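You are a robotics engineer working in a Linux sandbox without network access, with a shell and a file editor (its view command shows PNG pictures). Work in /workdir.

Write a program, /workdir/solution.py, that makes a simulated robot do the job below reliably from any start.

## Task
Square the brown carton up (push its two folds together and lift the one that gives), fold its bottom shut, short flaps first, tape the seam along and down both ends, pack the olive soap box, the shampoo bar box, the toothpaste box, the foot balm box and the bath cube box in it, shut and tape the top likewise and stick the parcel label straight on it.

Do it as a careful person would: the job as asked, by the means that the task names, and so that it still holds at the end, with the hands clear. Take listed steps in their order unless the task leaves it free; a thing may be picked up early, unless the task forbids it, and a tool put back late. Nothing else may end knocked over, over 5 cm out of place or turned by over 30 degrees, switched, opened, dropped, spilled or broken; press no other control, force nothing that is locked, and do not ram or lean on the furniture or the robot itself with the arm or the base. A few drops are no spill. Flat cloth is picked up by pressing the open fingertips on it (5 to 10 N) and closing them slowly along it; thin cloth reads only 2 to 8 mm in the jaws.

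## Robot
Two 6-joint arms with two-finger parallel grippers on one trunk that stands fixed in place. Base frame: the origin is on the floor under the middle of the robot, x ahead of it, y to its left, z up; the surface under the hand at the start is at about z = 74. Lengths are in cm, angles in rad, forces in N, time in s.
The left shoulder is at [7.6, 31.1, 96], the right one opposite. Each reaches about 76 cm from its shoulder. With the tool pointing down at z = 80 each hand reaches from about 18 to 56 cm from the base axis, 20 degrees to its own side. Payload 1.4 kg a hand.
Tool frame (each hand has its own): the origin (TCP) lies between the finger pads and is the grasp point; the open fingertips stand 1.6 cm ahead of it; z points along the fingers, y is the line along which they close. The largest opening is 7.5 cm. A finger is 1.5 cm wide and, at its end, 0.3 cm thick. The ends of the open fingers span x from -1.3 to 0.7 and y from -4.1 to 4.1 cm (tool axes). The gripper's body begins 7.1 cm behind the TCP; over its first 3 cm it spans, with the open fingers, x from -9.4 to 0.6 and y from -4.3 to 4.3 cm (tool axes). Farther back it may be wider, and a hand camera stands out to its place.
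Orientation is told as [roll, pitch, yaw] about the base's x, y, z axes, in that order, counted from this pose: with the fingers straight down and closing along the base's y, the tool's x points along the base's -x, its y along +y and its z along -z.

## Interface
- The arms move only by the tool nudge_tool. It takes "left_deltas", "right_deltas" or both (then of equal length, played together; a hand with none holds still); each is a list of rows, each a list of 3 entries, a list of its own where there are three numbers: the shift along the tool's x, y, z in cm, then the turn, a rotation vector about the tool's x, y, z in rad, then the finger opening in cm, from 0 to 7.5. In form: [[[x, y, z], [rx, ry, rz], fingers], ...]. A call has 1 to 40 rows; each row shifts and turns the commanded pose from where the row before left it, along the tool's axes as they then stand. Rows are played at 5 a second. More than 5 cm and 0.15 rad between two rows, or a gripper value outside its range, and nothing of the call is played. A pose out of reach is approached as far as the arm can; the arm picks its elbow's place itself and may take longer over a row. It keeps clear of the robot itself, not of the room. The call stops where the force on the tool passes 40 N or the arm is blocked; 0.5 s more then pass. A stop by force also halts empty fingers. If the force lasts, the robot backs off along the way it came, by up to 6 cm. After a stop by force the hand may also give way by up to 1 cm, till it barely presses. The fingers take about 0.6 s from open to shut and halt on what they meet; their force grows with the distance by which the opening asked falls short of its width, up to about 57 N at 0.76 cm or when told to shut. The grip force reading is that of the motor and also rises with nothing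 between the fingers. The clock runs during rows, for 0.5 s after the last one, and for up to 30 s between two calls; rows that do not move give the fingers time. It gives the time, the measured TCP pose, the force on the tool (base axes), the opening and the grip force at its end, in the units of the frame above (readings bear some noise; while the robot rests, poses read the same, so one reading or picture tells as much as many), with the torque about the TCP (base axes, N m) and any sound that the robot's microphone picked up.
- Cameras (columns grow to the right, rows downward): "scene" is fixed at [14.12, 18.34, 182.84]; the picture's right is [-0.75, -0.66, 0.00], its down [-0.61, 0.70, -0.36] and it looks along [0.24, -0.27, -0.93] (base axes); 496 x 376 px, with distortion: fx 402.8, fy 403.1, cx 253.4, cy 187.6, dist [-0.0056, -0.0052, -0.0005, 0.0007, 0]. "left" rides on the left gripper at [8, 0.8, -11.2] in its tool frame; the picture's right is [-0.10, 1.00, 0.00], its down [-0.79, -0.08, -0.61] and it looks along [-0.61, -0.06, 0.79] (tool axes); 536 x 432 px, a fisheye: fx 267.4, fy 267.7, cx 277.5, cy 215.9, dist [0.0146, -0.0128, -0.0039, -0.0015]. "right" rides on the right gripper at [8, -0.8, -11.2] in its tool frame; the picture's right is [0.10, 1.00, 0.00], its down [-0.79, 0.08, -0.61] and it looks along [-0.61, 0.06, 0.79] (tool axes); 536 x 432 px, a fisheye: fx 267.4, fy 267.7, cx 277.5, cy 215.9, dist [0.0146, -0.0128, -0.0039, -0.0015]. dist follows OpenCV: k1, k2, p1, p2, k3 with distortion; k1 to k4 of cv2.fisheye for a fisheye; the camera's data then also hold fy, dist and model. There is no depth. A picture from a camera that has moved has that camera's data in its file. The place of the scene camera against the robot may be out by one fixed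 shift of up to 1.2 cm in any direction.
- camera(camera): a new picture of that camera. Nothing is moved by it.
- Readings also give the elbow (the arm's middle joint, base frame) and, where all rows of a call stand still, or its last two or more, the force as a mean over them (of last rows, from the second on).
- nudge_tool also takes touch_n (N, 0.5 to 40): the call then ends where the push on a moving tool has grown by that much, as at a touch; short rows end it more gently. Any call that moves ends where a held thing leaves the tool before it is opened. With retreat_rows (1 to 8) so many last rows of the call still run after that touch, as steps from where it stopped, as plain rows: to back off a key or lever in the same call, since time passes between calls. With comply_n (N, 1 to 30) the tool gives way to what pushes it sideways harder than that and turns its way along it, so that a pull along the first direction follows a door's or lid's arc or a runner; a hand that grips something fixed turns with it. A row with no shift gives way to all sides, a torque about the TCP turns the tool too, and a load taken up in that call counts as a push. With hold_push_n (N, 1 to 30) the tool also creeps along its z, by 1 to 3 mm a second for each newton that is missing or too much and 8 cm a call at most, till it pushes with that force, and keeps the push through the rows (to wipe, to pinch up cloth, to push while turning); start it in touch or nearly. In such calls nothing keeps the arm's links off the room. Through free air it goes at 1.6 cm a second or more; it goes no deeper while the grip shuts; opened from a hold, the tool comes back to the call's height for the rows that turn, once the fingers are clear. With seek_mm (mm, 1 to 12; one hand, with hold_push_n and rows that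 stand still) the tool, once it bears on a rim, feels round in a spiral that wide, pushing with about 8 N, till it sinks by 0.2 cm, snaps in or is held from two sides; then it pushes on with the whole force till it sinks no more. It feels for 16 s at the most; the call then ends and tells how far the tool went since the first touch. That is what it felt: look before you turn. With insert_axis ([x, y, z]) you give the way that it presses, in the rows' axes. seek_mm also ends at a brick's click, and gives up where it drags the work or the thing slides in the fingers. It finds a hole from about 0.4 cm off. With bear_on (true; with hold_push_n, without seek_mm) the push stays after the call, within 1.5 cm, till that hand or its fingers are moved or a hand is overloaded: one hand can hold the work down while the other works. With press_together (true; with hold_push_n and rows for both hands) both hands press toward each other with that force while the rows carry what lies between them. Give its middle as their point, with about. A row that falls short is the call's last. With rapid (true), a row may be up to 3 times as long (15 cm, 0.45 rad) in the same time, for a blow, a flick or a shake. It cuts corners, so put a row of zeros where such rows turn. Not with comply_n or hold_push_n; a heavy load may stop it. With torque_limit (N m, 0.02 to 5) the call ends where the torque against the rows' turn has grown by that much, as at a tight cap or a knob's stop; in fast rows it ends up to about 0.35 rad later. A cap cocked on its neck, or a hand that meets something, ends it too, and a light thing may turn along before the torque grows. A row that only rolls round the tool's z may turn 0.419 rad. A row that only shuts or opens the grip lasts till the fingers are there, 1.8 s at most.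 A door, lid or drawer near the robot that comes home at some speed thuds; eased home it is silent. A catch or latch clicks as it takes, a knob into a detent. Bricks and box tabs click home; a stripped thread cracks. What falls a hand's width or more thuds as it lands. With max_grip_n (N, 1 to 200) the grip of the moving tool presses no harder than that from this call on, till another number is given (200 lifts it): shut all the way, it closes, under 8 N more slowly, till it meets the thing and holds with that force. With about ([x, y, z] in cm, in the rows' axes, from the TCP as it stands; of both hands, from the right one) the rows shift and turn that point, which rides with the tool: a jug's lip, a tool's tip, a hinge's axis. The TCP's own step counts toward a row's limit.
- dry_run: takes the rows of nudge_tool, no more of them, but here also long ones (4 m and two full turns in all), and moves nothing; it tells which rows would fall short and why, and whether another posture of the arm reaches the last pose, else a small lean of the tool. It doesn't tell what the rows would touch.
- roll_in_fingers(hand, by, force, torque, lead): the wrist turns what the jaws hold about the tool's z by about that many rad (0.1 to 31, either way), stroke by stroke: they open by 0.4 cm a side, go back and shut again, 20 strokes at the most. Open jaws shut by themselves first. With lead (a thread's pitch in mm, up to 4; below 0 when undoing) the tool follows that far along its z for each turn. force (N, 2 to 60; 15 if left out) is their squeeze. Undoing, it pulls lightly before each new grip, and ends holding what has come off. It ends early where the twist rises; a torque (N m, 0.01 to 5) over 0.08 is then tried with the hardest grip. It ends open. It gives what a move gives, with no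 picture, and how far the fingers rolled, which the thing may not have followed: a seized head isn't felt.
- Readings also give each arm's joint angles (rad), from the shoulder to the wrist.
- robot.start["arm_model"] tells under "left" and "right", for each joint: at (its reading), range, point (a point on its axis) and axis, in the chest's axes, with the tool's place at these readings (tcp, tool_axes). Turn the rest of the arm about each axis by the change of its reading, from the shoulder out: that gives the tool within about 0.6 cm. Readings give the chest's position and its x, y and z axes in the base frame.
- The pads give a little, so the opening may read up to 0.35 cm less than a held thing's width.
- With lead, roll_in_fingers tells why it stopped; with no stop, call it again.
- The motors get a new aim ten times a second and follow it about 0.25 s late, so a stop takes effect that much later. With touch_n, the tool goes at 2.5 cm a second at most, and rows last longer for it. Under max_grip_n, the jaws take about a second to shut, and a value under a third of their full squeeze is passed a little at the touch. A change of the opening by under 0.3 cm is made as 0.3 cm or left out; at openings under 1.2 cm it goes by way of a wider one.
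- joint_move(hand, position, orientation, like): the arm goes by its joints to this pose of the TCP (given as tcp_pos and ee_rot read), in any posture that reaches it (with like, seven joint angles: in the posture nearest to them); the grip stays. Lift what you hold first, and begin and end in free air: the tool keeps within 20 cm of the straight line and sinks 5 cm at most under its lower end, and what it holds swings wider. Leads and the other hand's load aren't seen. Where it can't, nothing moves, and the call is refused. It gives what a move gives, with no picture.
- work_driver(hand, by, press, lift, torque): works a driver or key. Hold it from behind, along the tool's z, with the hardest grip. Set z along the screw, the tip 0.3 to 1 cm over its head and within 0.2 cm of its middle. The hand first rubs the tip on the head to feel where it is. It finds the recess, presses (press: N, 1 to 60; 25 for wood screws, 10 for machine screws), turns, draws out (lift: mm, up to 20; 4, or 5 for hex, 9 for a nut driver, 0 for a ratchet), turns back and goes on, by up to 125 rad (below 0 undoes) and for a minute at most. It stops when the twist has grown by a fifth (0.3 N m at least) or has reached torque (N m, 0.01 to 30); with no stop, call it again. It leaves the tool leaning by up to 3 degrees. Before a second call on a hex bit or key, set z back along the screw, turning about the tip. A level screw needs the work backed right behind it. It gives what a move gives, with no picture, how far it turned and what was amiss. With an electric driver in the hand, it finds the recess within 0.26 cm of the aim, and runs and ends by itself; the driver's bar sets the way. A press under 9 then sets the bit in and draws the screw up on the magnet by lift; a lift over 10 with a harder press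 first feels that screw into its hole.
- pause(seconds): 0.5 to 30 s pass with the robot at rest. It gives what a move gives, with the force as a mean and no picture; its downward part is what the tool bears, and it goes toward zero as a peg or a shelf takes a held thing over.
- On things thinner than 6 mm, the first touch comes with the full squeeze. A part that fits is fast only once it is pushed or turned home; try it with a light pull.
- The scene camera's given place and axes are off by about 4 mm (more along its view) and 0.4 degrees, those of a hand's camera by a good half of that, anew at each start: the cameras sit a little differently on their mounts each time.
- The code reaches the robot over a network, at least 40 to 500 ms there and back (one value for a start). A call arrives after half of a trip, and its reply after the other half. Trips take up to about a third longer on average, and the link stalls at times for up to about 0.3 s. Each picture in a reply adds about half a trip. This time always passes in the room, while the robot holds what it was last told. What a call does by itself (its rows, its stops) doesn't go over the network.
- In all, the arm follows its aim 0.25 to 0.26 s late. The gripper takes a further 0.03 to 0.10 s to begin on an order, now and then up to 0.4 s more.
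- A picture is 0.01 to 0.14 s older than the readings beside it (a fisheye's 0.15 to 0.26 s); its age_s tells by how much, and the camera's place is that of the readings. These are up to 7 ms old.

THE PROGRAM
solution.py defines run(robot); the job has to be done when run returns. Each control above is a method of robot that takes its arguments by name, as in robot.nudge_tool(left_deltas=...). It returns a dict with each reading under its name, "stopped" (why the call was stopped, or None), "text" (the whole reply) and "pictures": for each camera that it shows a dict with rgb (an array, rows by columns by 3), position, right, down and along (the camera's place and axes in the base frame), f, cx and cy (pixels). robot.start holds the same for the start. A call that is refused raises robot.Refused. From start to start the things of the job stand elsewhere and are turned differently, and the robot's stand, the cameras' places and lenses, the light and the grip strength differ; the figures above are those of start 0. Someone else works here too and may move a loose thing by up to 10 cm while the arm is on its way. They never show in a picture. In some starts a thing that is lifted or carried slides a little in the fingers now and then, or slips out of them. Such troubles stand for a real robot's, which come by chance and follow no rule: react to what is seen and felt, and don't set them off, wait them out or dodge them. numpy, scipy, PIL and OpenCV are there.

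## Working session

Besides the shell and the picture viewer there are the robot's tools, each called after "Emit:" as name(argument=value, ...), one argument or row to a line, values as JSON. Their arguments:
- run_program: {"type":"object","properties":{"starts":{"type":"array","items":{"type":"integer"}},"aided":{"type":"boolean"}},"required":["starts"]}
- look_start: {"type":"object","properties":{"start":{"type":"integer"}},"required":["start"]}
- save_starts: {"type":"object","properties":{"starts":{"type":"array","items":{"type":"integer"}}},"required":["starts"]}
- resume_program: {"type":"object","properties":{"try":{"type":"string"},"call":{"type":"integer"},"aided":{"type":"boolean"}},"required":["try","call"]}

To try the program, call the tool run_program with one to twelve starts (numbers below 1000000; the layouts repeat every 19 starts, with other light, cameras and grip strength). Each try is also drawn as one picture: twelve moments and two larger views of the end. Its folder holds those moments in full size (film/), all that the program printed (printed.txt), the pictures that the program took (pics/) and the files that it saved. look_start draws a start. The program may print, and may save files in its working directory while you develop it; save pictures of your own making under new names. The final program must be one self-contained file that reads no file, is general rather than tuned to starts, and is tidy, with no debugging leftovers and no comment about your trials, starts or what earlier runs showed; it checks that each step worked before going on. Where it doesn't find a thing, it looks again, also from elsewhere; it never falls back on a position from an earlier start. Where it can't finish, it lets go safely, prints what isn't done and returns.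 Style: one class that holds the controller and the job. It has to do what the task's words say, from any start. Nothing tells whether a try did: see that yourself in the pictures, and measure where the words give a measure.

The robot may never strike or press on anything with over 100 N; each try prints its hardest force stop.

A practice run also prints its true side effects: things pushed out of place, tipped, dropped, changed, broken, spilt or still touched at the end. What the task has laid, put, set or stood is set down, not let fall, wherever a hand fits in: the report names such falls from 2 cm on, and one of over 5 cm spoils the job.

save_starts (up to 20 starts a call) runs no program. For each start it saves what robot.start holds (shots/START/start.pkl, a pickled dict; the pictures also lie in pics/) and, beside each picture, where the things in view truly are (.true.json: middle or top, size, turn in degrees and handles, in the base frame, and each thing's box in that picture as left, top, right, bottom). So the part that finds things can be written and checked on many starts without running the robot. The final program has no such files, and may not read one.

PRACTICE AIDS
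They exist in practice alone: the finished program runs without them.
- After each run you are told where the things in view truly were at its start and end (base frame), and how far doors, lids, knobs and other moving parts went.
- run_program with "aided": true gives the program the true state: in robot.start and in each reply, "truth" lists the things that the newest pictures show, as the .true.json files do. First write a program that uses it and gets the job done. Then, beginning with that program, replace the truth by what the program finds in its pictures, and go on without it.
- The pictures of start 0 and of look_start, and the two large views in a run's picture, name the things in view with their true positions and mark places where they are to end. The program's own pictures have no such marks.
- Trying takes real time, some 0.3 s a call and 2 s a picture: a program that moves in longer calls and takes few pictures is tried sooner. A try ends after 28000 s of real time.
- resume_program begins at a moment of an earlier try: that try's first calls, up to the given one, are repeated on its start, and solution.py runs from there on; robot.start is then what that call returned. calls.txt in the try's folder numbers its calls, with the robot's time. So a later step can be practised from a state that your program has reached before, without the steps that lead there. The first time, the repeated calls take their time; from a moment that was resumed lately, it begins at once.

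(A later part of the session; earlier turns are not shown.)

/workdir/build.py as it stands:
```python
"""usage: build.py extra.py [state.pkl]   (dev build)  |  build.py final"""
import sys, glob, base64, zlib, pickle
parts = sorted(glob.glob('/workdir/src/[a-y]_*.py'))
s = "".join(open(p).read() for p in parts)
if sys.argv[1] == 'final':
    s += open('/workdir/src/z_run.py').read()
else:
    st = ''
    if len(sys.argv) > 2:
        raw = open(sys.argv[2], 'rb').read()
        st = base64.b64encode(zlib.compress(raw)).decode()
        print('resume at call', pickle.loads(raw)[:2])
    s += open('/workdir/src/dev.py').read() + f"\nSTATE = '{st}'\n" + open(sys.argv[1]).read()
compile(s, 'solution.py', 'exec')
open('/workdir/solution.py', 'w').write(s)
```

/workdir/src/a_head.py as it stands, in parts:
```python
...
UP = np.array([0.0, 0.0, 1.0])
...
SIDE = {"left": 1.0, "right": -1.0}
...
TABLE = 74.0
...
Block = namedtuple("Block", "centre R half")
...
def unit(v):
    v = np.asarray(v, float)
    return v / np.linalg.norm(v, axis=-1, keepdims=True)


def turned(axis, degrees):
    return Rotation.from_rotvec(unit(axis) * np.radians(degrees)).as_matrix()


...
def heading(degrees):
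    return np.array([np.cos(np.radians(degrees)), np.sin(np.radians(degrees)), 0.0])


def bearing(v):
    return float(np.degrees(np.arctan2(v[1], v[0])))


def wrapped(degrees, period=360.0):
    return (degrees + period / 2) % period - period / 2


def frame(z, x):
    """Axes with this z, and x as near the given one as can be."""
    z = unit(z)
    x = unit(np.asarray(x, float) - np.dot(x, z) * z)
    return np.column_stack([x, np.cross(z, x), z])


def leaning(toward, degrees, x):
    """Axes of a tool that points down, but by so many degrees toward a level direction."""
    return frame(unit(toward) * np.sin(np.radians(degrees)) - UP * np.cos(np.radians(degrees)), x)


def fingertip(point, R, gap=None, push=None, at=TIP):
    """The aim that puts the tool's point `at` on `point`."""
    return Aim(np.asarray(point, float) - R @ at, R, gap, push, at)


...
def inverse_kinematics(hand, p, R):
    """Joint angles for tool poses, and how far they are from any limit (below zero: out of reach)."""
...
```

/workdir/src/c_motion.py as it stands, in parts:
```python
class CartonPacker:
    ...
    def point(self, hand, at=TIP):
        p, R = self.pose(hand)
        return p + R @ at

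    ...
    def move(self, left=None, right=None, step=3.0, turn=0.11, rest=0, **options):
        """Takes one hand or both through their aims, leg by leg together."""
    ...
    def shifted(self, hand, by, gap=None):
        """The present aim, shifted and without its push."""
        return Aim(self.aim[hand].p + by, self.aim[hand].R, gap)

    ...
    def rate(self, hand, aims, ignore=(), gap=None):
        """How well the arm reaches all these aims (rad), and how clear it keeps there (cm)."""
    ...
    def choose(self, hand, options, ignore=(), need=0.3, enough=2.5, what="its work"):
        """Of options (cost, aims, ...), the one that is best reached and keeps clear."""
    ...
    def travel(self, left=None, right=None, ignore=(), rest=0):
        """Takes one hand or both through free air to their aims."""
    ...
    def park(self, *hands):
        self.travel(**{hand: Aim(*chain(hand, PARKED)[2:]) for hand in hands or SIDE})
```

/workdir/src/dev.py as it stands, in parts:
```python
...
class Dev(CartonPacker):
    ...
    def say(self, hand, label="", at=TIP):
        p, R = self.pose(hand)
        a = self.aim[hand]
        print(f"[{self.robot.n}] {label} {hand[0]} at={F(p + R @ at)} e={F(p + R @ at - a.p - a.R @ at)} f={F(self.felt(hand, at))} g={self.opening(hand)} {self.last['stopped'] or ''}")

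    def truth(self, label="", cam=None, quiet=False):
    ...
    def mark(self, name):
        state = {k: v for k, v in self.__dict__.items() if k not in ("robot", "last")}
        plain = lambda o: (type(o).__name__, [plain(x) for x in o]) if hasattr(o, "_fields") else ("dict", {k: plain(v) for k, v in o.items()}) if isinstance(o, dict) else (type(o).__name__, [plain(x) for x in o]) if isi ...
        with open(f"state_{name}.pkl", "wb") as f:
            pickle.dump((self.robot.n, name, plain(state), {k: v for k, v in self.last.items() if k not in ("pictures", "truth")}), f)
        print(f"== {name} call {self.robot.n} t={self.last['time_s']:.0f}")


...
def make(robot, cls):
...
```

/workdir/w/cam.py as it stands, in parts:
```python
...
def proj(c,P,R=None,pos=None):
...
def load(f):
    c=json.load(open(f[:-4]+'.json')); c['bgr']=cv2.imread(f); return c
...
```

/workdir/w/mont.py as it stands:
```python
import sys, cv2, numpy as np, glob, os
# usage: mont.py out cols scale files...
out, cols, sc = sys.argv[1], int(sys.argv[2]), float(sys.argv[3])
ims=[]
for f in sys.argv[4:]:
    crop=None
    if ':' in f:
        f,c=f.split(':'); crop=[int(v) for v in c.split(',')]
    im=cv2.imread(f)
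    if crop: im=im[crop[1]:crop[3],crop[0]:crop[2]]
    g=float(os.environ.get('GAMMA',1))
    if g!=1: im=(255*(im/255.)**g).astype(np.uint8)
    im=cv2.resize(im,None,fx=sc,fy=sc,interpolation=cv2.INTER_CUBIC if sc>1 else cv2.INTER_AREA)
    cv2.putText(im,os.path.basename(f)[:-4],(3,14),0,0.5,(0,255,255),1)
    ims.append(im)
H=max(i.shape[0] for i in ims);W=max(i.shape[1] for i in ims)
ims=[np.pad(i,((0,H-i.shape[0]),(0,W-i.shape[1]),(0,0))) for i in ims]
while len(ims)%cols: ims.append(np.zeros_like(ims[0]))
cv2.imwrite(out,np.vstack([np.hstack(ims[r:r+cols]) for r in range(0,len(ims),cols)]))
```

```bash
cd /workdir
cat w/gun.py; cat > w/e13.py <<'E'

def run(robot):
    c, stage = make(robot, Dev)
    c.truth(quiet=True)
    t = c.T["brown carton"]
    o, u = np.array(t["centre"][:2] + [74.0]), heading(t["yaw"])
    v = np.cross(UP, u)
    at = lambda x, z: o + x * u + z * UP
    RL, RR = leaning(u, 30, -v), leaning(-u, 18, -v)
    L = lambda x, z, push=None: fingertip(at(x, z), RL, 0.0, push)
    R = lambda x, z, push=None: fingertip(at(x, z), RR, 0.0, push)
    c.travel(left=L(-13.5, 4), right=R(29.5, 4))
    c.truth("", "scene")
    c.move(left=[L(-13, 0.5), L(-13, 0, -2 * UP)], right=[R(29.5, 0.5), R(29.5, 0, -2 * UP)], step=1.5)
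    floor = c.point("right")[2] - 74
    z = floor + 1.05
    for k in range(3):
        c.move(right=R(29.5, z))
        err = c.point("right")[2] - 74 - floor - 0.72
        print("h err", round(err, 2))
        if abs(err) < 0.08: break
        z -= err
    z = c.point("right")[2] - 74
    c.move(left=[L(-11.8, 0, -1.5 * UP), L(-11.8, 0, 4 * u - 1.5 * UP)], right=[R(27.8, z), R(27.8, z, -4 * u)], step=0.8)
    c.say("right"); c.say("left")
    for f, h in ((8, 2), (12, 2.5), (16, 3), (20, 3.5)):
        c.move(left=L(-11.8, 0, f * u - 1.5 * UP), right=R(27.5, z + h, -f * unit(at(39, h) - at(0, 0))), step=1.5)
        T = c.truth(f)
        if T["left wall"]["now"] > 5: break
    def arc(angle, press, drive):
        spoke = turned(v, -angle) @ u
        return fingertip(at(11.5, 0.3) + 16.2 * spoke, RR, 0.0, -press * spoke + drive * np.cross(spoke, v))
    for angle, press, drive in ((25, 12, 1.5), (40, 9, 2.5), (55, 8, 3), (70, 8, 3), (82, 8, 3)):
        aim = arc(angle, press, drive)
        c.move(left=L(-11.8, 0, -(aim.push @ u) * u - 1.5 * UP), right=aim, step=1.5)
        c.truth(angle); c.say("right")
    c.move(right=arc(84, 11, 3))
    c.move(left=[L(-13, 0.5), L(-16, 6), L(-32, 14)])
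    c.truth("left away", "scene"); c.say("right")
    for angle, press in ((95, 10), (110, 8), (125, 6), (140, 4), (150, 3)):
        c.move(right=arc(angle, press, 3), step=1.5)
        c.truth(angle); c.say("right")
    c.truth("", "scene")
    c.move(right=[arc(135, 3, 2), arc(120, 3, 1.5), arc(105, 3, 0.7), arc(92, 3, 0)], step=1.5)
    c.truth("back"); c.say("right")
    c.move(right=c.shifted("right", 2 * u + 4 * UP), step=2)
    c.truth("released", "scene")
    c.park()
    c.truth("", "scene")
    c.mark("squared")
E
python3 build.py w/e13.py
```

```text
ROLLER = np.array([14.15, -4.8, 0.0])
COM = np.array([1.0, 0.0, -0.3])
WEIGHT = 4.5
BETA = np.radians(18)
GRIP = np.array([-5.6, -1.66, -0.3])
GR = frame([np.sin(BETA), 0, -np.cos(BETA)], [1, 0, 0])


def gun_tool(roller, d, psi, lev=0):
    p = np.radians(psi)
    gx = -UP * np.cos(p) - d * np.sin(p)
    gy = UP * np.sin(p) - d * np.cos(p)
    Rg = rot(d, np.radians(lev)) @ np.column_stack([gx, gy, np.cross(gx, gy)])
    return np.asarray(roller, float) + Rg @ (GRIP - ROLLER), Rg @ GR


def on_gun(P, x):
    return P[0] + P[1] @ GR.T @ (x - GRIP)


def loaded(P, push=(0, 0, 0), h="right"):
    """command that holds the gun at P while its roller pushes with that force"""
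    q = ik(h, *P)[0]
    tau = torques(h, q, on_gun(P, COM), WEIGHT * UP) + torques(h, q, on_gun(P, ROLLER), push)
    return fk(h, q + tau / STIFF)


def felt(c, h="right"):
    """force on the roller that explains the deflection"""
    P = c.pose(h)
    q = ik(h, *P)[0]
    tau = (q - ik(h, *c.cmd[h])[0]) * STIFF + torques(h, q, on_gun(P, COM), WEIGHT * UP)
    J = np.array([torques(h, q, on_gun(P, ROLLER), f) for f in np.eye(3)]).T
    w = np.array([1 / 50, 1 / 50, 1 / 50, 1 / 8, 1 / 8, 1 / 8])
    return np.linalg.lstsq(J * w[:, None], tau * w, rcond=None)[0], tau


def view(c, h, t, dist, az, el):
    P = look_pose(h, t, dist, np.radians(az), np.radians(el))
    if P is None:
        print("no pose", t, az, el)
        return
    c.to(rest=2, **{h: P})
```

Emit:
run_program(
  starts=[17],
  aided=true,
)

```text
start 17: the program ran to its end; ended at 35 s after 29 calls; force stops 0; side effects: none; picture: runs/021_start17/film.png
truly, at the start (base frame, cm): brown carton middle [44.0, -7.0, 74.2], turned -90.0 degrees; olive soap box middle [37.2, 25.6, 75.5], turned -82.0 degrees; brown carton inside top [39.5, -7.0, 82.3], turned -90.0 degrees; shampoo bar box middle [47.0, 14.9, 75.5], turned 52.0 degrees; toothpaste box middle [51.0, 26.6, 75.5], turned 82.0 degrees; foot balm box middle [61.7, 2.4, 75.8], turned -160.0 degrees; bath cube box middle [64.6, 19.1, 75.6], turned -110.0 degrees; parcel label middle [66.0, -35.0, 81.5], turned -90.0 degrees; brown carton front bottom flap middle [34.9, -7.0, 74.2], turned to 0.0 degrees (shut 90.0, open 0.0); brown carton left bottom flap middle [35.3, -3.5, 74.8], turned to 0.0 degrees (shut 90.0, open 0.0); brown carton back bottom flap middle [34.9, -23.0, 75.1], turned to 0.0 degrees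 (shut 90.0, open 0.0); brown carton left wall middle [44.0, -3.5, 74.8], turned to 2.0 degrees (shut 90.0, open 0.0); brown carton back wall middle [44.0, -23.0, 75.1], turned to 178.0 degrees (shut 90.0, open 0.0); brown carton front top flap middle [53.1, -7.0, 74.2], turned to 0.0 degrees (shut 90.0, open 0.0); brown carton left top flap middle [52.7, -3.5, 74.8], turned to 0.0 degrees (shut 90.0, open 0.0); brown carton back top flap middle [53.1, -23.0, 75.1], turned to 0.0 degrees (shut 90.0, open 0.0)
truly, at the end (base frame, cm): brown carton middle [44.5, -4.6, 74.2], turned -88.0 degrees; olive soap box middle [37.2, 25.6, 75.5], turned -82.0 degrees; brown carton inside top [40.0, -4.8, 82.3], turned -88.0 degrees; shampoo bar box middle [47.0, 14.9, 75.5], turned 52.0 degrees; toothpaste box middle [51.0, 26.6, 75.5], turned 82.0 degrees; foot balm box middle [61.7, 2.4, 75.8], turned -160.0 degrees; bath cube box middle [64.6, 19.1, 75.6], turned -110.0 degrees; parcel label middle [66.0, -35.0, 81.5], turned -90.0 degrees
truly, parts that move: brown carton front bottom flap turns from 90 (shut) to 0 (open) degrees: 0 at the start, 0 to 0 on the way, 0 at the end; brown carton left bottom flap turns from 90 (shut) to 0 (open) degrees: 0 at the start, 0 to 0 on the way, -0 at the end; brown carton back bottom flap turns from 90 (shut) to 0 (open) degrees: 0 at the start, 0 to 0 on the way, -0 at the end; brown carton left wall turns from 90 (shut) to 0 (open) degrees: 2 at the start, 2 to 135 on the way, 82.5 at the end; brown carton back wall turns from 90 (shut) to 0 (open) degrees: 178 at the start, 45 to 178 on the way, 97.5 at the end; brown carton front top flap turns from 90 (shut) to 0 (open) degrees: 0 at the start, 0 to 0 on the way, 0 at the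 end; brown carton left top flap turns from 90 (shut) to 0 (open) degrees: 0 at the start, 0 to 0 on the way, -0 at the end; brown carton back top flap turns from 90 (shut) to 0 (open) degrees: 0 at the start, 0 to 0 on the way, -0 at the end
.7], -90.0, 2)
  T8 12 bbf=0 btf=0 bw=178 fbf=0 lbf=0 ltf=0 lw=2 ([44.0, -6.9, 74.8], -89.0, 3)
  T9 16 bbf=0 btf=0 bw=178 fbf=-0 lbf=0 ltf=0 lw=2 ([44.0, -6.9, 75.0], -89.0, 4)
  T10 20 bbf=-0 btf=-0 bw=166 fbf=0 lbf=-0 ltf=-0 lw=14 ([44.0, -7.0, 74.2], -89.0, 0)
  T11 25 bbf=-0 btf=-0 bw=158 fbf=0 lbf=-0 ltf=-0 lw=22 ([44.1, -7.0, 74.2], -89.0, 0)
[11]  r at=(44.2 -33.0 80.3) e=(0.2 0.2 -0.8) f=(-0.6 10.2 -0.2) g=0.0 
  T12 40 bbf=-0 btf=-0 bw=143 fbf=0 ftf=0 lbf=-0 ltf=-0 lw=37 ([44.2, -7.0, 74.2], -89.0, 0)
[12]  r at=(44.1 -31.0 84.1) e=(0.1 -0.1 -0.6) f=(-0.4 8.0 -1.3) g=0.0 
  T13 55 bbf=-0 btf=-0 bw=128 fbf=0 ftf=0 lbf=-0 ltf=-0 lw=52 ([44.2, -7.0, 74.2], -89.0, 0)
[13]  r at=(44.2 -28.1 87.1) e=(0.2 -0.3 -0.4) f=(-0.2 7.1 -3.2) g=0.0 
  T14 70 bbf=-0 btf=-0 bw=111 fbf=0 ftf=0 lbf=-0 ltf=-0 lw=69 ([44.2, -7.0, 74.3], -89.0, 0)
[14]  r at=(44.1 -24.3 89.3) e=(0.1 -0.2 -0.2) f=(-0.2 5.8 -5.7) g=0.0 
  T15 82 bbf=-0 btf=-0 bw=98 fbf=0 ftf=0 lbf=-0 ltf=-0 lw=82 ([44.2, -7.1, 74.3], -89.0, 1)
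[15]  r at=(44.1 -20.9 90.3) e=(0.1 -0.1 -0.0) f=(-0.2 4.4 -7.3) g=0.0 
  T18 left away bbf=-0 btf=-0 bw=96 fbf=0 ftf=0 lw=84 rbf=-0 rtf=-0 ([44.2, -7.1, 74.2], -89.0, 0)
[18]  r at=(44.0 -20.2 90.4) e=(0.0 0.0 -0.1) f=(-0.1 4.1 -10.3) g=0.0 
  T19 95 bbf=-0 btf=-0 bw=84 fbf=0 ftf=0 lw=96 rbf=-0 rtf=-0 ([44.2, -7.0, 74.2], -89.0, 0)
[19]  r at=(44.0 -16.9 90.4) e=(-0.0 0.2 -0.0) f=(-0.1 2.0 -9.8) g=0.0 
  T20 110 bbf=-0 btf=-0 bw=68 fbf=0 ftf=0 lw=112 rbf=-0 rtf=-0 ([44.2, -7.0, 74.2], -89.0, 0)
[20]  r at=(43.9 -12.8 89.5) e=(-0.1 0.2 -0.0) f=(-0.0 -0.2 -8.2) g=0.0 
  T21 125 bbf=-0 btf=-0 bw=48 fbf=0 ftf=0 lw=132 rbf=-0 rtf=-0 ([44.1, -8.1, 74.2], -89.0, 0)
[21]  r at=(43.8 -9.4 86.6) e=(-0.2 -0.2 -0.9) f=(-0.1 -1.9 -3.5) g=0.0 
  T22 140 bbf=-0 btf=-0 bw=45 fbf=0 ftf=0 lw=135 rbf=-0 rtf=-0 ([44.2, -6.6, 74.2], -88.0, 0)
[22]  r at=(43.8 -7.9 85.2) e=(-0.2 -1.8 0.5) f=(0.2 2.6 -8.3) g=0.0 
  T23 150 bbf=-0 btf=-0 bw=45 fbf=0 ftf=0 lw=135 rbf=-0 rtf=-0 ([44.4, -5.2, 74.2], -88.0, 0)
[23]  r at=(44.0 -6.4 85.1) e=(0.0 -2.0 2.7) f=(0.8 5.8 -15.4) g=0.0 
  T24  bbf=-0 btf=-0 bw=45 fbf=0 ftf=0 rbf=-0 rtf=-0 rw=135 ([44.4, -5.2, 74.2], -88.0, 0)
  T25 back bbf=-0 btf=-0 bw=96 ltf=-0 lw=84 rbf=-0 rtf=-0 rw=84 ([44.5, -4.6, 74.2], -88.0, 0)
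[25]  r at=(44.1 -18.3 89.3) e=(0.1 -0.4 -1.1) f=(-0.0 0.1 1.1) g=0.0 
  T27 released bbf=-0 btf=-0 bw=98 lbf=-0 ltf=-0 lw=82 rbf=-0 rtf=-0 ([44.5, -4.6, 74.2], -88.0, 0)
  T29   ([44.5, -4.6, 74.2], -88.0, 0)
== squared call 29 t=35
```

```bash
cd /workdir; head -9 runs/021_start17/printed.txt; python3 - <<'E'
import json
for t in json.load(open('shots/17/pics/000_scene.true.json')): 
    if 'box' not in t['name'] or 'olive' in t['name']: print(t)
E
```

```text
  T2  bbf=0 btf=0 bw=178 fbf=0 lbf=0 ltf=0 lw=2 ([44.0, -7.0, 74.2], -90.0, 0)
h err -0.26
h err 0.06
[6]  r at=(43.8 -34.3 74.8) e=(-0.2 0.5 -0.1) f=(0.2 2.9 0.5) g=0.0 
[6]  l at=(43.8 4.6 73.9) e=(-0.2 -0.2 -0.1) f=(0.2 -3.5 -1.1) g=0.0 
  T7 8 bbf=0 btf=0 bw=178 fbf=0 lbf=0 ltf=0 lw=2 ([44.0, -6.9, 74.7], -90.0, 2)
  T8 12 bbf=0 btf=0 bw=178 fbf=0 lbf=0 ltf=0 lw=2 ([44.0, -6.9, 74.8], -89.0, 3)
  T9 16 bbf=0 btf=0 bw=178 fbf=-0 lbf=0 ltf=0 lw=2 ([44.0, -6.9, 75.0], -89.0, 4)
  T10 20 bbf=-0 btf=-0 bw=166 fbf=0 lbf=-0 ltf=-0 lw=14 ([44.0, -7.0, 74.2], -89.0, 0)Traceback (most recent call last):
  File "<stdin>", line 3, in <module>
TypeError: string indices must be integers, not 'str'
```

```bash
cd /workdir; ls runs/021_start17/pics | grep png; python3 w/mont.py w/m.png 2 1.6 runs/021_start17/pics/*scene.png 2>&1 | tail -2
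```

```text
000_left.png
000_right.png
000_scene.png
002_scene.png
021_scene.png
028_scene.png
031_scene.png
033_scene.png
```

```bash
cd /workdir; python3 - <<'E'
import json
d=json.load(open('shots/17/pics/000_scene.true.json'))
print(d.keys())
for k,v in d.items():
    if isinstance(v,list):
        for t in v:
            if 'box' not in t['name'] or 'olive' in t['name']:
                if 'flap' not in t['name'] or 'front' in t['name']: print(t)
E
```

```text
dict_keys(['time_s', 'things'])
{'name': 'brown carton', 'centre': [44.0, -7.0, 74.2], 'size': [23.0, 10.1, 0.4], 'yaw': -90.0, 'tilt': 0, 'foot_top_z': [74.0, 74.3]}
{'name': 'olive soap box', 'centre': [37.2, 25.6, 75.5], 'size': [8.2, 5.4, 3.0], 'yaw': -82.0, 'tilt': 0, 'foot_top_z': [74.0, 77.0], 'box': [208, 289, 243, 334]}
{'name': 'brown carton inside', 'top': [39.5, -7.0, 82.3], 'size': [21.8, 14.8], 'yaw': -90.0}
{'name': 'parcel label', 'centre': [66.0, -35.0, 81.5], 'size': [7.6, 11.4, 0.0], 'yaw': -90.0, 'tilt': 0, 'foot_top_z': [81.4, 81.6], 'box': [218, 37, 267, 74]}
{'name': 'brown carton front bottom flap', 'centre': [34.9, -7.0, 74.2], 'handles': [[31.6, -3.3, 74.2]], 'moves': 'turns', 'axis': [0.0, 1.0, 0.0], 'pivot': [38.9, -7.0, 74.2], 'now': 0.0, 'shut_open': [90.0, 0.0], 'box': [263, 178, 326, 246]}
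{'name': 'brown carton left wall', 'centre': [44.0, -3.5, 74.8], 'moves': 'turns', 'axis': [-1.0, 0.0, 0.0], 'pivot': [44.0, -11.5, 74.9], 'now': 2.0, 'shut_open': [90.0, 0.0], 'box': [227, 162, 290, 231]}
{'name': 'brown carton back wall', 'centre': [44.0, -23.0, 75.1], 'moves': 'turns', 'axis': [-1.0, 0.0, 0.0], 'pivot': [44.0, -34.5, 74.9], 'now': 178.0, 'shut_open': [90.0, 0.0], 'box': [256, 126, 301, 179]}
{'name': 'brown carton front top flap', 'centre': [53.1, -7.0, 74.2], 'handles': [[56.4, -7.0, 74.2]], 'moves': 'turns', 'axis': [0.0, -1.0, 0.0], 'pivot': [49.1, -7.0, 74.2], 'now': 0.0, 'shut_open': [90.0, 0.0], 'box': [200, 147, 257, 212]}
```

View /workdir/runs/021_start17/pics/033_scene.png

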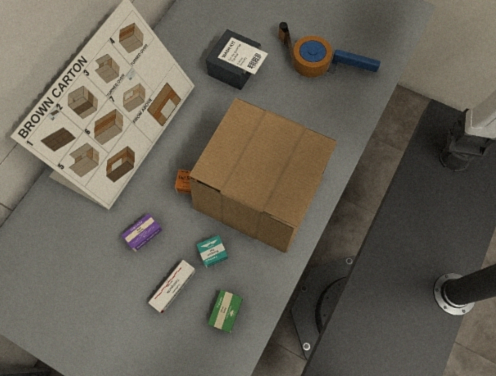

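```bash
cd /workdir
cat > w/s2.py <<'E'
import sys; sys.path.insert(0,'/workdir/w')
exec(open('/workdir/src/a_head.py').read())
def pinch(hand, c, u, alpha, phi, cam):
    v=np.cross(UP,u); n=-SIDE[hand]*u
    w=v*np.cos(np.radians(phi))-UP*np.sin(np.radians(phi))
    R=frame(-n*np.cos(np.radians(alpha))+w*np.sin(np.radians(alpha)), cam*n)
    return fingertip(c+11.85*n,R,5.5,None,np.array([-1.1 if cam>0 else 0.5,0,1.6]))
for yaw in (-125,-105,-90,-75,-60,-45):
  u=heading(yaw)
  print('yaw',yaw)
  for y in (8,-4,-16):
    row=[]
    for x in (26,32,38,44,50):
        res=[]
        for hand in SIDE:
            best=(-9,)
            for cam in (1,-1):
              for alpha in (30,37,44,52):
                if cam>0 and alpha>44: continue
                for phi0 in (-5,5,15,25,35):
                    A=[pinch(hand,np.array([x,y,74+z]),u,alpha,phi0+90*t,cam) for t,z in ((0,8.35),(.25,14),(.5,16.5),(.75,16),(1,13.05))]
                    q,m=inverse_kinematics(hand,np.array([a.p for a in A]),np.array([a.R for a in A]))
                    mm=m.min() if np.abs(np.diff(q,axis=0)).max()<1.0 else -1
                    best=max(best,(mm,cam,alpha,phi0))
            res.append("%5.2f %2d %d %2d"%best)
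        row.append(" ".join(res))
    print(y," | ".join(row))
E
python3 w/s2.py
```

```text
yaw -125
8  0.09 -1 52 15  0.26  1 44 35 | -0.05 -1 44  5  0.42  1 44 35 | -0.44 -1 44  5  0.46  1 44 35 | -0.58 -1 44  5  0.55  1 44 35 | -1.00  1 44  5  0.56  1 44 35
-4  0.04 -1 30 15  0.17  1 44 25 | -0.21 -1 30 15 -1.00  1 44 35 | -0.53 -1 37 15 -1.00  1 44 35 | -0.85 -1 37 15 -0.77 -1 30 25 | -1.00  1 44 15  0.30  1 44 35
-16  0.26 -1 30 15  0.18 -1 30  5 |  0.16 -1 37  5 -1.00  1 44 35 | -0.04 -1 44 -5 -1.00  1 44 35 | -0.49  1 44 -5 -0.73 -1 30 15 | -1.00  1 44 35  0.00 -1 37 35
yaw -105
8  0.18 -1 44 25  0.10  1 44 35 |  0.06 -1 44 25  0.15  1 44 35 | -0.00 -1 37 15  0.25  1 44 35 | -0.38 -1 30 15  0.35  1 44 35 | -0.57 -1 30 15  0.44  1 44 35
-4  0.31 -1 30 35 -1.00  1 44 35 |  0.27 -1 30 25 -1.00  1 44 35 |  0.25 -1 30 15 -0.42 -1 30 25 |  0.18 -1 30  5  0.12 -1 30 35 |  0.04 -1 30 -5  0.24  1 37 35
-16  0.27  1 44 35  0.29 -1 30 35 |  0.28  1 30 35  0.23 -1 37 35 |  0.23  1 30 25  0.17 -1 30 35 |  0.27 -1 30 15  0.20 -1 30 25 |  0.08 -1 30 -5  0.23 -1 30 15
yaw -90
8  0.17 -1 30 35 -0.52 -1 30 35 |  0.20 -1 37 35 -0.11 -1 37 35 |  0.17 -1 30 25  0.27  1 44 35 |  0.06 -1 37 25  0.29  1 30 35 |  0.14 -1 30  5  0.22  1 30 25
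-4 -0.97 -1 30 15 -1.00  1 44 35 | -0.06 -1 30 35 -1.00  1 44 35 |  0.23 -1 30 35  0.26 -1 30 25 |  0.28 -1 30 35  0.20 -1 30 25 |  0.30 -1 30 25  0.20 -1 30 15
-16  0.28  1 44 35  0.22 -1 52 25 |  0.32  1 44 35  0.15 -1 52 25 |  0.42  1 44 35  0.06 -1 37 15 |  0.30  1 30 35 -0.07 -1 30 15 |  0.19  1 30 25 -0.36 -1 30 15
yaw -75
8 -1.00  1 44 35  0.19 -1 30 35 | -1.00  1 44 35  0.26 -1 30 35 | -0.78 -1 30  5  0.21 -1 30 25 |  0.29 -1 30 35  0.17 -1 30  5 |  0.31 -1 30 35  0.09 -1 30 -5
-4 -1.00  1 44 35  0.17 -1 37 25 | -0.95 -1 30 25  0.12 -1 37 25 | -0.28 -1 37 35 -0.07 -1 44 25 |  0.27  1 44 35 -0.24 -1 30 15 |  0.35  1 44 35 -0.09 -1 44 -5
-16  0.43  1 44 35  0.15 -1 44 15 |  0.47  1 44 35  0.09 -1 52 15 |  0.48  1 44 35 -0.05 -1 44  5 |  0.48  1 44 35 -0.38 -1 37  5 |  0.43  1 37 35 -0.62 -1 44 15
yaw -60
8 -1.00  1 44 35  0.14 -1 37 25 | -1.00  1 44 35  0.09 -1 44 15 | -1.00  1 44 35  0.02 -1 44  5 | -0.38 -1 30 35 -0.10 -1 52 -5 |  0.21  1 44 35 -0.59  1 44 -5
-4  0.24  1 44 35  0.09 -1 44 15 |  0.20  1 44 25 -0.03 -1 44 15 |  0.24  1 44 35 -0.37 -1 30  5 |  0.36  1 44 35 -0.53 -1 44 15 |  0.45  1 44 35 -1.00  1 44 25
-16  0.39  1 37 35  0.07 -1 52  5 |  0.53  1 37 35 -0.01 -1 52  5 |  0.58  1 44 35 -0.22 -1 52  5 |  0.61  1 44 35 -0.48 -1 52  5 |  0.58  1 44 35 -1.00  1 44 15
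yaw -45
8  0.12  1 44 35 -0.23 -1 30 15 |  0.12  1 44 25 -0.54 -1 37 15 | -1.00  1 44 35 -0.75 -1 30  5 |  0.11  1 44 35 -1.00  1 44 15 |  0.29  1 44 35 -1.00  1 44 25
-4  0.15  1 44 25 -0.04 -1 52 15 |  0.25  1 44 35 -0.25 -1 44  5 |  0.41  1 44 35 -0.53 -1 44  5 |  0.52  1 44 35 -1.00 -1 44  5 |  0.62  1 44 35 -1.00  1 44 15
-16  0.28  1 44 35 -0.10 -1 52 15 |  0.33  1 30 35 -0.33 -1 52  5 |  0.45  1 30 35 -0.60 -1 52 15 |  0.56  1 30 35 -0.89 -1 52  5 |  0.58  1 37 35 -1.00  1 44 35
```

```bash
cd /workdir; cat w/cam.py | head -60; cat > w/t4.py <<'E'
import sys; sys.path.insert(0,'/workdir/w')
import numpy as np, cv2, json
from cam import *
tiles=[]
for s in range(19):
    c=load(f'/workdir/shots/{s}/pics/000_scene.png')
    k=3.0
    xs=np.arange(90,-5,-1/k); ys=np.arange(50,-75,-1/k)
    X,Y=np.meshgrid(xs,ys,indexing='ij')
    P=np.stack([X,Y,0*X+74],-1).reshape(-1,3)
    uv=proj(c,P).reshape(X.shape+(2,)).astype(np.float32)
    im=cv2.remap(c['rgb'],uv[...,0],uv[...,1],cv2.INTER_LINEAR)
    im=(255*(im/255.)**0.7).astype(np.uint8).copy()
    f=lambda x,y:(int((50-y)*k),int((90-x)*k))
    cv2.rectangle(im,f(42-8.4,-2-12),f(42+8.4,-2+12),(255,0,0),1)
    cv2.rectangle(im,f(0,40),f(15,-40),(0,0,255),1)
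    cv2.putText(im,str(s),(5,20),0,0.7,(255,255,0),2)
    tiles.append(im)
tiles.append(0*im)
cv2.imwrite('/workdir/w/m.png',np.vstack([np.hstack(tiles[i:i+5]) for i in range(0,20,5)])[...,::-1])
E
python3 w/t4.py
```

```text
import numpy as np, json, cv2
from scipy.spatial.transform import Rotation as Rot
def camR(c): 
    M=np.array([c['right'],c['down'],c['along']],float); u,_,v=np.linalg.svd(M); return u@v
def proj(c,P,R=None,pos=None):
    R=camR(c) if R is None else R; pos=np.array(c['position']) if pos is None else pos
    X=(np.atleast_2d(P)-pos)@R.T; d=np.array(c['dist'])
    if c['model']=='fisheye':
        r=np.hypot(X[:,0],X[:,1])+1e-12; t=np.arctan2(r,X[:,2])
        td=t*(1+d[0]*t**2+d[1]*t**4+d[2]*t**6+d[3]*t**8)
        x,y=X[:,0]/r*td,X[:,1]/r*td
    else:
        a,b=X[:,0]/X[:,2],X[:,1]/X[:,2]; r2=a*a+b*b; k=1+d[0]*r2+d[1]*r2*r2+d[4]*r2**3
        x=a*k+2*d[2]*a*b+d[3]*(r2+2*a*a); y=b*k+d[2]*(r2+2*b*b)+2*d[3]*a*b
    return np.column_stack([c['f']*x+c['cx'],c['fy']*y+c['cy']])
def rays(c,uv,R=None):
    R=camR(c) if R is None else R
    uv=np.atleast_2d(uv).astype(float); x=(uv[:,0]-c['cx'])/c['f']; y=(uv[:,1]-c['cy'])/c['fy']; d=np.array(c['dist'])
    if c['model']=='fisheye':
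        td=np.hypot(x,y)+1e-12; t=td.copy()
        for _ in range(12): t=td/(1+d[0]*t**2+d[1]*t**4+d[2]*t**6+d[3]*t**8)
        X=np.column_stack([x/td*np.sin(t),y/td*np.sin(t),np.cos(t)])
    else:
        a,b=x.copy(),y.copy()
        for _ in range(8):
            r2=a*a+b*b; k=1+d[0]*r2+d[1]*r2*r2+d[4]*r2**3
            a,b=(x-2*d[2]*a*b-d[3]*(r2+2*a*a))/k,(y-d[2]*(r2+2*b*b)-2*d[3]*a*b)/k
        X=np.column_stack([a,b,np.ones_like(a)]); X/=np.linalg.norm(X,axis=1)[:,None]
    return X@R
def onplane(c,uv,z,R=None,pos=None):
    r=rays(c,uv,R); p=np.array(c['position']) if pos is None else pos
    return p+r*((z-p[2])/r[:,2])[:,None]
def load(f):
    c=json.load(open(f[:-4]+'.json')); c['bgr']=cv2.imread(f); return c
def ortho(c,o,ex,ey,xr,yr,res=20,R=None,pos=None,grid=0,gamma=1):
    xs=np.arange(xr[0],xr[1],1/res); ys=np.arange(yr[0],yr[1],1/res)
    X,Y=np.meshgrid(xs,ys); P=np.array(o)+X.reshape(-1,1)*np.array(ex)+Y.reshape(-1,1)*np.array(ey)
    uv=proj(c,P,R,pos).reshape(X.shape+(2,)).astype(np.float32)
    im=cv2.remap(c['bgr'],uv[...,0],uv[...,1],cv2.INTER_CUBIC)
    im=(255*(im/255.)**gamma).astype(np.uint8)
    if grid:
        ov=im.copy()
        for x in np.arange(np.ceil(xr[0]/grid)*grid,xr[1],grid):
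            u=int((x-xr[0])*res); cv2.line(ov,(u,0),(u,im.shape[0]),(255,255,0),1)
        for y in np.arange(np.ceil(yr[0]/grid)*grid,yr[1],grid):
            v=int((y-yr[0])*res); cv2.line(ov,(0,v),(im.shape[1],v),(255,255,0),1)
        im=cv2.addWeighted(ov,0.3,im,0.7,0)
        for x in np.arange(np.ceil(xr[0]/grid)*grid,xr[1],grid): cv2.putText(im,f'{x:g}',(int((x-xr[0])*res)+1,10),0,0.35,(0,0,255),1)
        for y in np.arange(np.ceil(yr[0]/grid)*grid,yr[1],grid): cv2.putText(im,f'{y:g}',(0,int((y-yr[0])*res)-1),0,0.35,(0,0,255),1)
    return imTraceback (most recent call last):
  File "/workdir/w/t4.py", line 12, in <module>
    im=cv2.remap(c['rgb'],uv[...,0],uv[...,1],cv2.INTER_LINEAR)
                 ~^^^^^^^
KeyError: 'rgb'
```

```bash
cd /workdir; sed -i "s/cv2.remap(c\['rgb'\]/cv2.remap(c['bgr'][...,::-1].copy()/" w/t4.py; python3 w/t4.py
```

```text
(no output)
```

View /workdir/w/m.png

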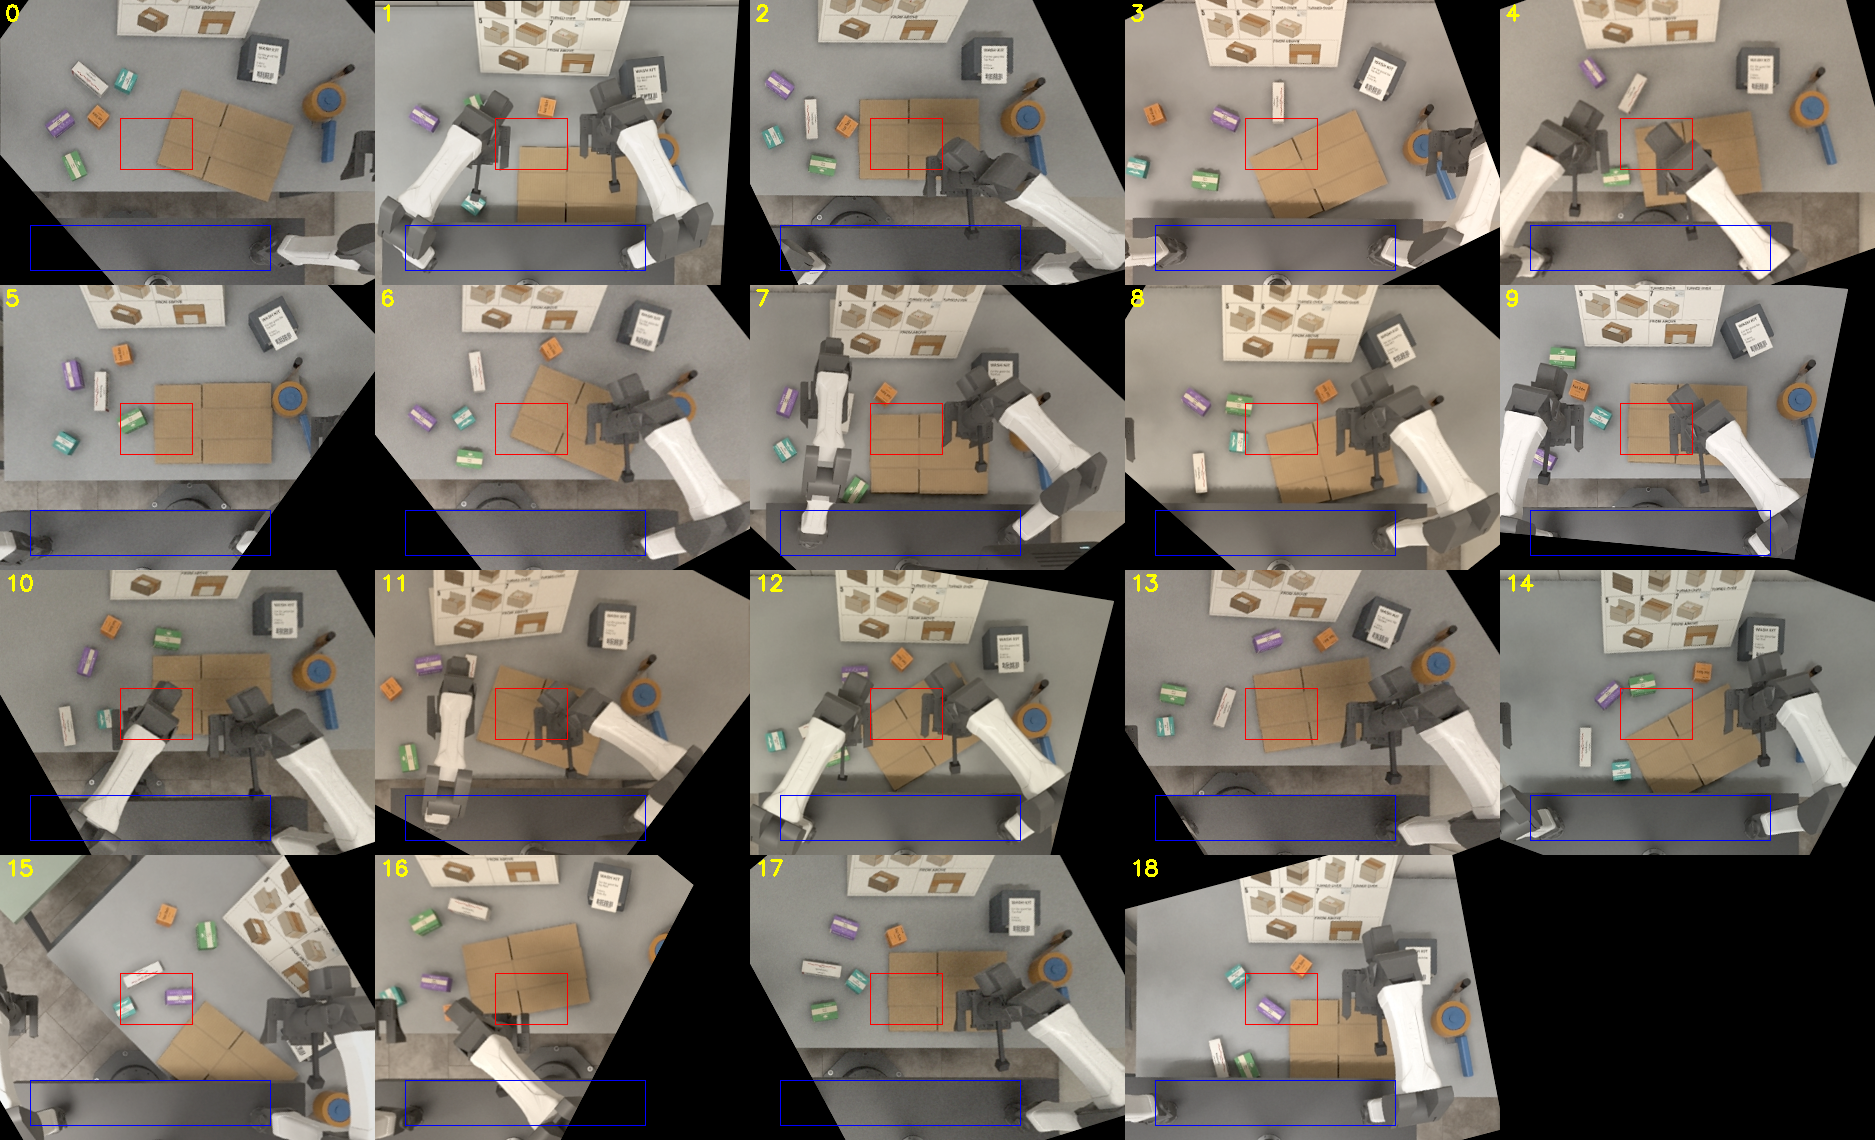

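```bash
cd /workdir
cat > src/e_job.py <<'E'

    # ---------------------------------------------------------------- the job

    def start_job(self):
        self.carton = None

    def quarter_turn(self, place, yaw):
        """Takes the carton between both hands by its end walls and turns its near side up."""
        start = self.carton
        u = start.R[:, 0]

        def carried(t, lift):
            R = turned(UP, t * wrapped(yaw - bearing(u))) @ turned(u, -90 * t) @ start.R
            centre = (1 - t) * start.centre + t * place
            return Block(np.array([*centre[:2], TABLE + np.abs(R[2]) @ start.half + lift]), R, start.half)

        stations = [carried(0, 0), carried(0, 1.0), *(carried(t, 1.8) for t in np.linspace(0.1, 1, 7)), carried(1, -0.6)]

        def grasp(hand, slant, pitch, camera_side):
            out = -SIDE[hand] * u
            R = frame(turned(u, -pitch) @ np.cross(UP, u) * np.sin(np.radians(slant)) - out * np.cos(np.radians(slant)),
                      camera_side * out)
            corner = np.array([-1.1 if camera_side > 0 else 0.5, 0.0, 1.6])

            def aim(carton, off=0.0, press=0.0):
                spin = carton.R @ start.R.T
                return fingertip(carton.centre + spin @ out * (start.half[0] + off), spin @ R, 5.5,
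                                 -press * spin @ out, corner)
            return (0.0, [aim(stations[0], 3), *(aim(s, 0, 5) for s in stations), aim(stations[-1], 3)], aim,
                    (slant, pitch, camera_side))

        aims = {}
        for hand in SIDE:
            options = [grasp(hand, slant, pitch, side) for slant in (25, 32, 40) for pitch in range(5, 46, 5)
                       for side in (1, -1)]
            best = self.choose(hand, options, ("carton", "arm"), what="turn the carton")
            print(best[3], self.rate(hand, best[1], ("carton", "arm")))
            aims[hand] = best[2]
        self.travel(**{hand: aim(stations[0], 3) for hand, aim in aims.items()})
        self.move(**{hand: [aim(stations[0], 0), aim(stations[0], 0, 5)] for hand, aim in aims.items()}, step=1.5)
        self.truth("pinched"); self.say("left", at=self.aim["left"].at); self.say("right", at=self.aim["left"].at)
        self.move(**{hand: [aim(s, 0, 5) for s in stations[1:-1]] for hand, aim in aims.items()}, step=2.0, turn=0.08)
        self.truth("turned", "scene"); self.say("left", at=self.aim["left"].at); self.say("right", at=self.aim["left"].at)
        self.move(**{hand: [aim(stations[-1], 0, 5), aim(stations[-1], 0, 0), aim(stations[-1], 3)]
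                     for hand, aim in aims.items()}, step=1.2)
        self.carton = carried(1, 0)
        self.blocks["carton"] = [self.carton]
E
cat >> src/dev.py <<'E'


def true_blocks(c, T):
    for name, t in T.items():
        if "box" in name:
            c.blocks[name] = [Block(np.array(t["centre"]), turned(UP, t["yaw"]), np.array(t["size"]) / 2)]
        if "gun" in name:
            c.blocks["gun"] = [Block(np.array(t["centre"]), turned(UP, t["yaw"]), np.array(t["size"]) / 2)]
        if "label" in name and "feeder" not in c.blocks:
            R = turned(UP, t["yaw"])
            c.blocks["feeder"] = [Block(np.array(t["centre"][:2] + [77.8]) + 2.6 * R[:, 1], R, np.array([6, 7, 3.8]))]
E
cat > w/e14.py <<'E'

def run(robot):
    c, stage = make(robot, Dev)
    true_blocks(c, c.T)
    c.blocks["gun"] = [Block(np.array([47.6, -48.2, 76.9]), np.eye(3), np.array([15.3, 6.2, 2.9]))]
    t = c.T["brown carton"]
    u = heading(t["yaw"])
    c.carton = Block(np.array(t["centre"][:2] + [82.35]) + 1.0 * u, np.column_stack([u, UP, -np.cross(UP, u)]), np.array([11.85, 8.35, 13.05]))
    c.blocks["carton"] = [c.carton]
    c.quarter_turn(np.array([42., -2, 0]), -90)
    c.truth("down")
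    c.park()
    T = c.truth("", "scene")
    print(T)
    c.mark("bottom_up")
E
python3 build.py w/e14.py runs/021_start17/state_squared.pkl
```

```text
resume at call (29, 'squared')
```

Emit:
resume_program(
  try="021_start17",
  call=29,
  aided=true,
)

```text
start 17: the program ran to its end; ended at 55 s after 7 calls; force stops 0; side effects: none; picture: runs/022_start17/film.png
truly, at the start (base frame, cm): brown carton middle [44.0, -7.0, 74.2], turned -90.0 degrees; olive soap box middle [37.2, 25.6, 75.5], turned -82.0 degrees; brown carton inside top [39.5, -7.0, 82.3], turned -90.0 degrees; shampoo bar box middle [47.0, 14.9, 75.5], turned 52.0 degrees; toothpaste box middle [51.0, 26.6, 75.5], turned 82.0 degrees; foot balm box middle [61.7, 2.4, 75.8], turned -160.0 degrees; bath cube box middle [64.6, 19.1, 75.6], turned -110.0 degrees; parcel label middle [66.0, -35.0, 81.5], turned -90.0 degrees; brown carton front bottom flap middle [34.9, -7.0, 74.2], turned to 0.0 degrees (shut 90.0, open 0.0); brown carton left bottom flap middle [35.3, -3.5, 74.8], turned to 0.0 degrees (shut 90.0, open 0.0); brown carton back bottom flap middle [34.9, -23.0, 75.1], turned to 0.0 degrees (shut 90.0, open 0.0); brown carton left wall middle [44.0, -3.5, 74.8], turned to 2.0 degrees (shut 90.0, open 0.0); brown carton back wall middle [44.0, -23.0, 75.1], turned to 178.0 degrees (shut 90.0, open 0.0); brown carton front top flap middle [53.1, -7.0, 74.2], turned to 0.0 degrees (shut 90.0, open 0.0); brown carton left top flap middle [52.7, -3.5, 74.8], turned to 0.0 degrees (shut 90.0, open 0.0); brown carton back top flap middle [53.1, -23.0, 75.1], turned to 0.0 degrees (shut 90.0, open 0.0)
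truly, at the end (base frame, cm): brown carton middle [42.4, -0.6, 74.2], turned -90.0 degrees; olive soap box middle [37.2, 25.6, 75.5], turned -82.0 degrees; brown carton inside top [38.0, -0.6, 82.3], turned -90.0 degrees; shampoo bar box middle [46.8, 17.8, 75.5], turned 58.0 degrees; toothpaste box middle [51.0, 26.6, 75.5], turned 82.0 degrees; foot balm box middle [61.7, 2.4, 75.8], turned -160.0 degrees; bath cube box middle [64.6, 19.1, 75.6], turned -110.0 degrees; parcel label middle [66.0, -35.0, 81.5], turned -90.0 degrees
truly, parts that move: brown carton front bottom flap turns from 90 (shut) to 0 (open) degrees: 0 at the start, 0 to 0 on the way, 0 at the end; brown carton left bottom flap turns from 90 (shut) to 0 (open) degrees: 0 at the start, 0 to 0 on the way, -0 at the end; brown carton back bottom flap turns from 90 (shut) to 0 (open) degrees: 0 at the start, 0 to 0.1 on the way, 0.1 at the end; brown carton left wall turns from 90 (shut) to 0 (open) degrees: 2 at the start, 2 to 135 on the way, 97.4 at the end; brown carton back wall turns from 90 (shut) to 0 (open) degrees: 178 at the start, 45 to 178 on the way, 82.6 at the end; brown carton front top flap turns from 90 (shut) to 0 (open) degrees: 0 at the start, 0 to 0 on the way, 0 at the end; brown carton left top flap turns from 90 (shut) to 0 (open) degrees: 0 at the start, 0 to 0 on the way, -0 at the end; brown carton back top flap turns from 90 (shut) to 0 (open) degrees: 0 at the start, 0 to 0 on the way, 0 at the end
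(32, 30, 1) (np.float64(0.1470461694988454), np.float64(3.072705910046538))
(40, 25, -1) (np.float64(0.2179447901847149), np.float64(2.4936419181186693))
  T31 pinched bbf=-0 btf=-0 bw=89 lbf=-0 ltf=-0 lw=91 rbf=-0 rtf=-0 ([44.4, -5.3, 74.2], -88.0, 0)
[31]  l at=(43.8 6.1 82.4) e=(-0.3 -0.1 0.0) f=(2.2 -6.2 -1.4) g=5.51 
[31]  r at=(46.0 -18.3 82.3) e=(-0.1 0.1 0.4) f=(0.5 4.8 -0.9) g=5.46 
  T33 turned bbf=0 btf=0 bw=93 lbf=-0 ltf=-0 lw=87 rbf=-0 rtf=-0 ([42.3, -0.7, 74.2], -90.0, 0)
[33]  l at=(43.1 7.6 93.4) e=(1.1 -2.3 4.5) f=(-1.9 -2.4 -7.4) g=5.48 
[33]  r at=(42.6 -13.8 91.2) e=(1.1 1.1 3.5) f=(-1.3 4.1 -6.7) g=5.45 
  T34 down bbf=0 btf=0 bw=83 lbf=-0 ltf=-0 lw=97 rbf=-0 rtf=-0 ([42.3, -0.7, 74.2], -90.0, 0)
  T36   ([42.4, -0.6, 74.2], -90.0, 0)
{'brown carton': {'name': 'brown carton', 'centre': [42.4, -0.6, 74.2], 'size': [23.0, 10.1, 0.4], 'yaw': -90.0, 'tilt': 0, 'foot_top_z': [74.0, 74.3]}, 'olive soap box': {'name': 'olive soap box', 'centre': [37.2, 25.6, 75.5], 'size': [8.2, 5.4, 3.0], 'yaw': -82.0, 'tilt': 0, 'foot_top_z': [74.0, 77.0]}, 'inside': {'name': 'brown carton inside', 'top': [38.0, -0.6, 82.3], 'size': [21.8, 14.8], 'yaw': -90.0}, 'shampoo bar box': {'name': 'shampoo bar box', 'centre': [46.8, 17.8, 75.5], 'size': [5.8, 5.6, 3.0], 'yaw': 58.0, 'tilt': 0, 'foot_top_z': [74.0, 77.0]}, 'toothpaste box': {'name': 'toothpaste box', 'centre': [51.0, 26.6, 75.5], 'size': [12.5, 3.6, 3.0], 'yaw': 82.0, 'tilt': 0, 'foot_top_z': [74.0, 77.0]}, 'foot balm box': {'name': 'foot balm box', 'centre': [61.7, 2.4, 75.8], 'size': [5.2, 5.0, 3.6], 'yaw': -160.0, 'tilt': 0, 'foot_top_z': [74.0, 77.6]}, 'bath cube box': {'name': 'bath cube box', 'centre': [64.6, 19.1, 75.6], 'size': [8.5, 4.6, 3.2], 'yaw': -110.0, 'tilt': 0, 'foot_top_z': [74.0, 77.2]}, 'parcel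 label': {'name': 'parcel label', 'centre': [66.0, -35.0, 81.5], 'size': [7.6, 11.4, 0.0], 'yaw': -90.0, 'tilt': 0, 'foot_top_z': [81.4, 81.6]}}
== bottom_up call 36 t=55
```

```bash
cd /workdir; ls runs/022_start17/film runs/022_start17/pics | grep png | tr '\n' ' '; cat runs/022_start17/calls.txt | tail -9 | cut -c1-200
```

```text
00_0s.png 01_6s.png 02_11s.png 03_17s.png 04_23s.png 05_30s.png 06_42s.png 07_48s.png 08_48s.png 09_55s.png 10_55s.png 11_55s.png 035_scene.png 041_scene.png 045_scene.png 28 35.3 s nudge_tool
29 35.4 s camera
30 41.7 s nudge_tool
31 43.1 s nudge_tool
32 48.0 s nudge_tool
33 48.1 s camera
34 50.3 s nudge_tool
35 55.3 s nudge_tool
36 55.4 s camera
```

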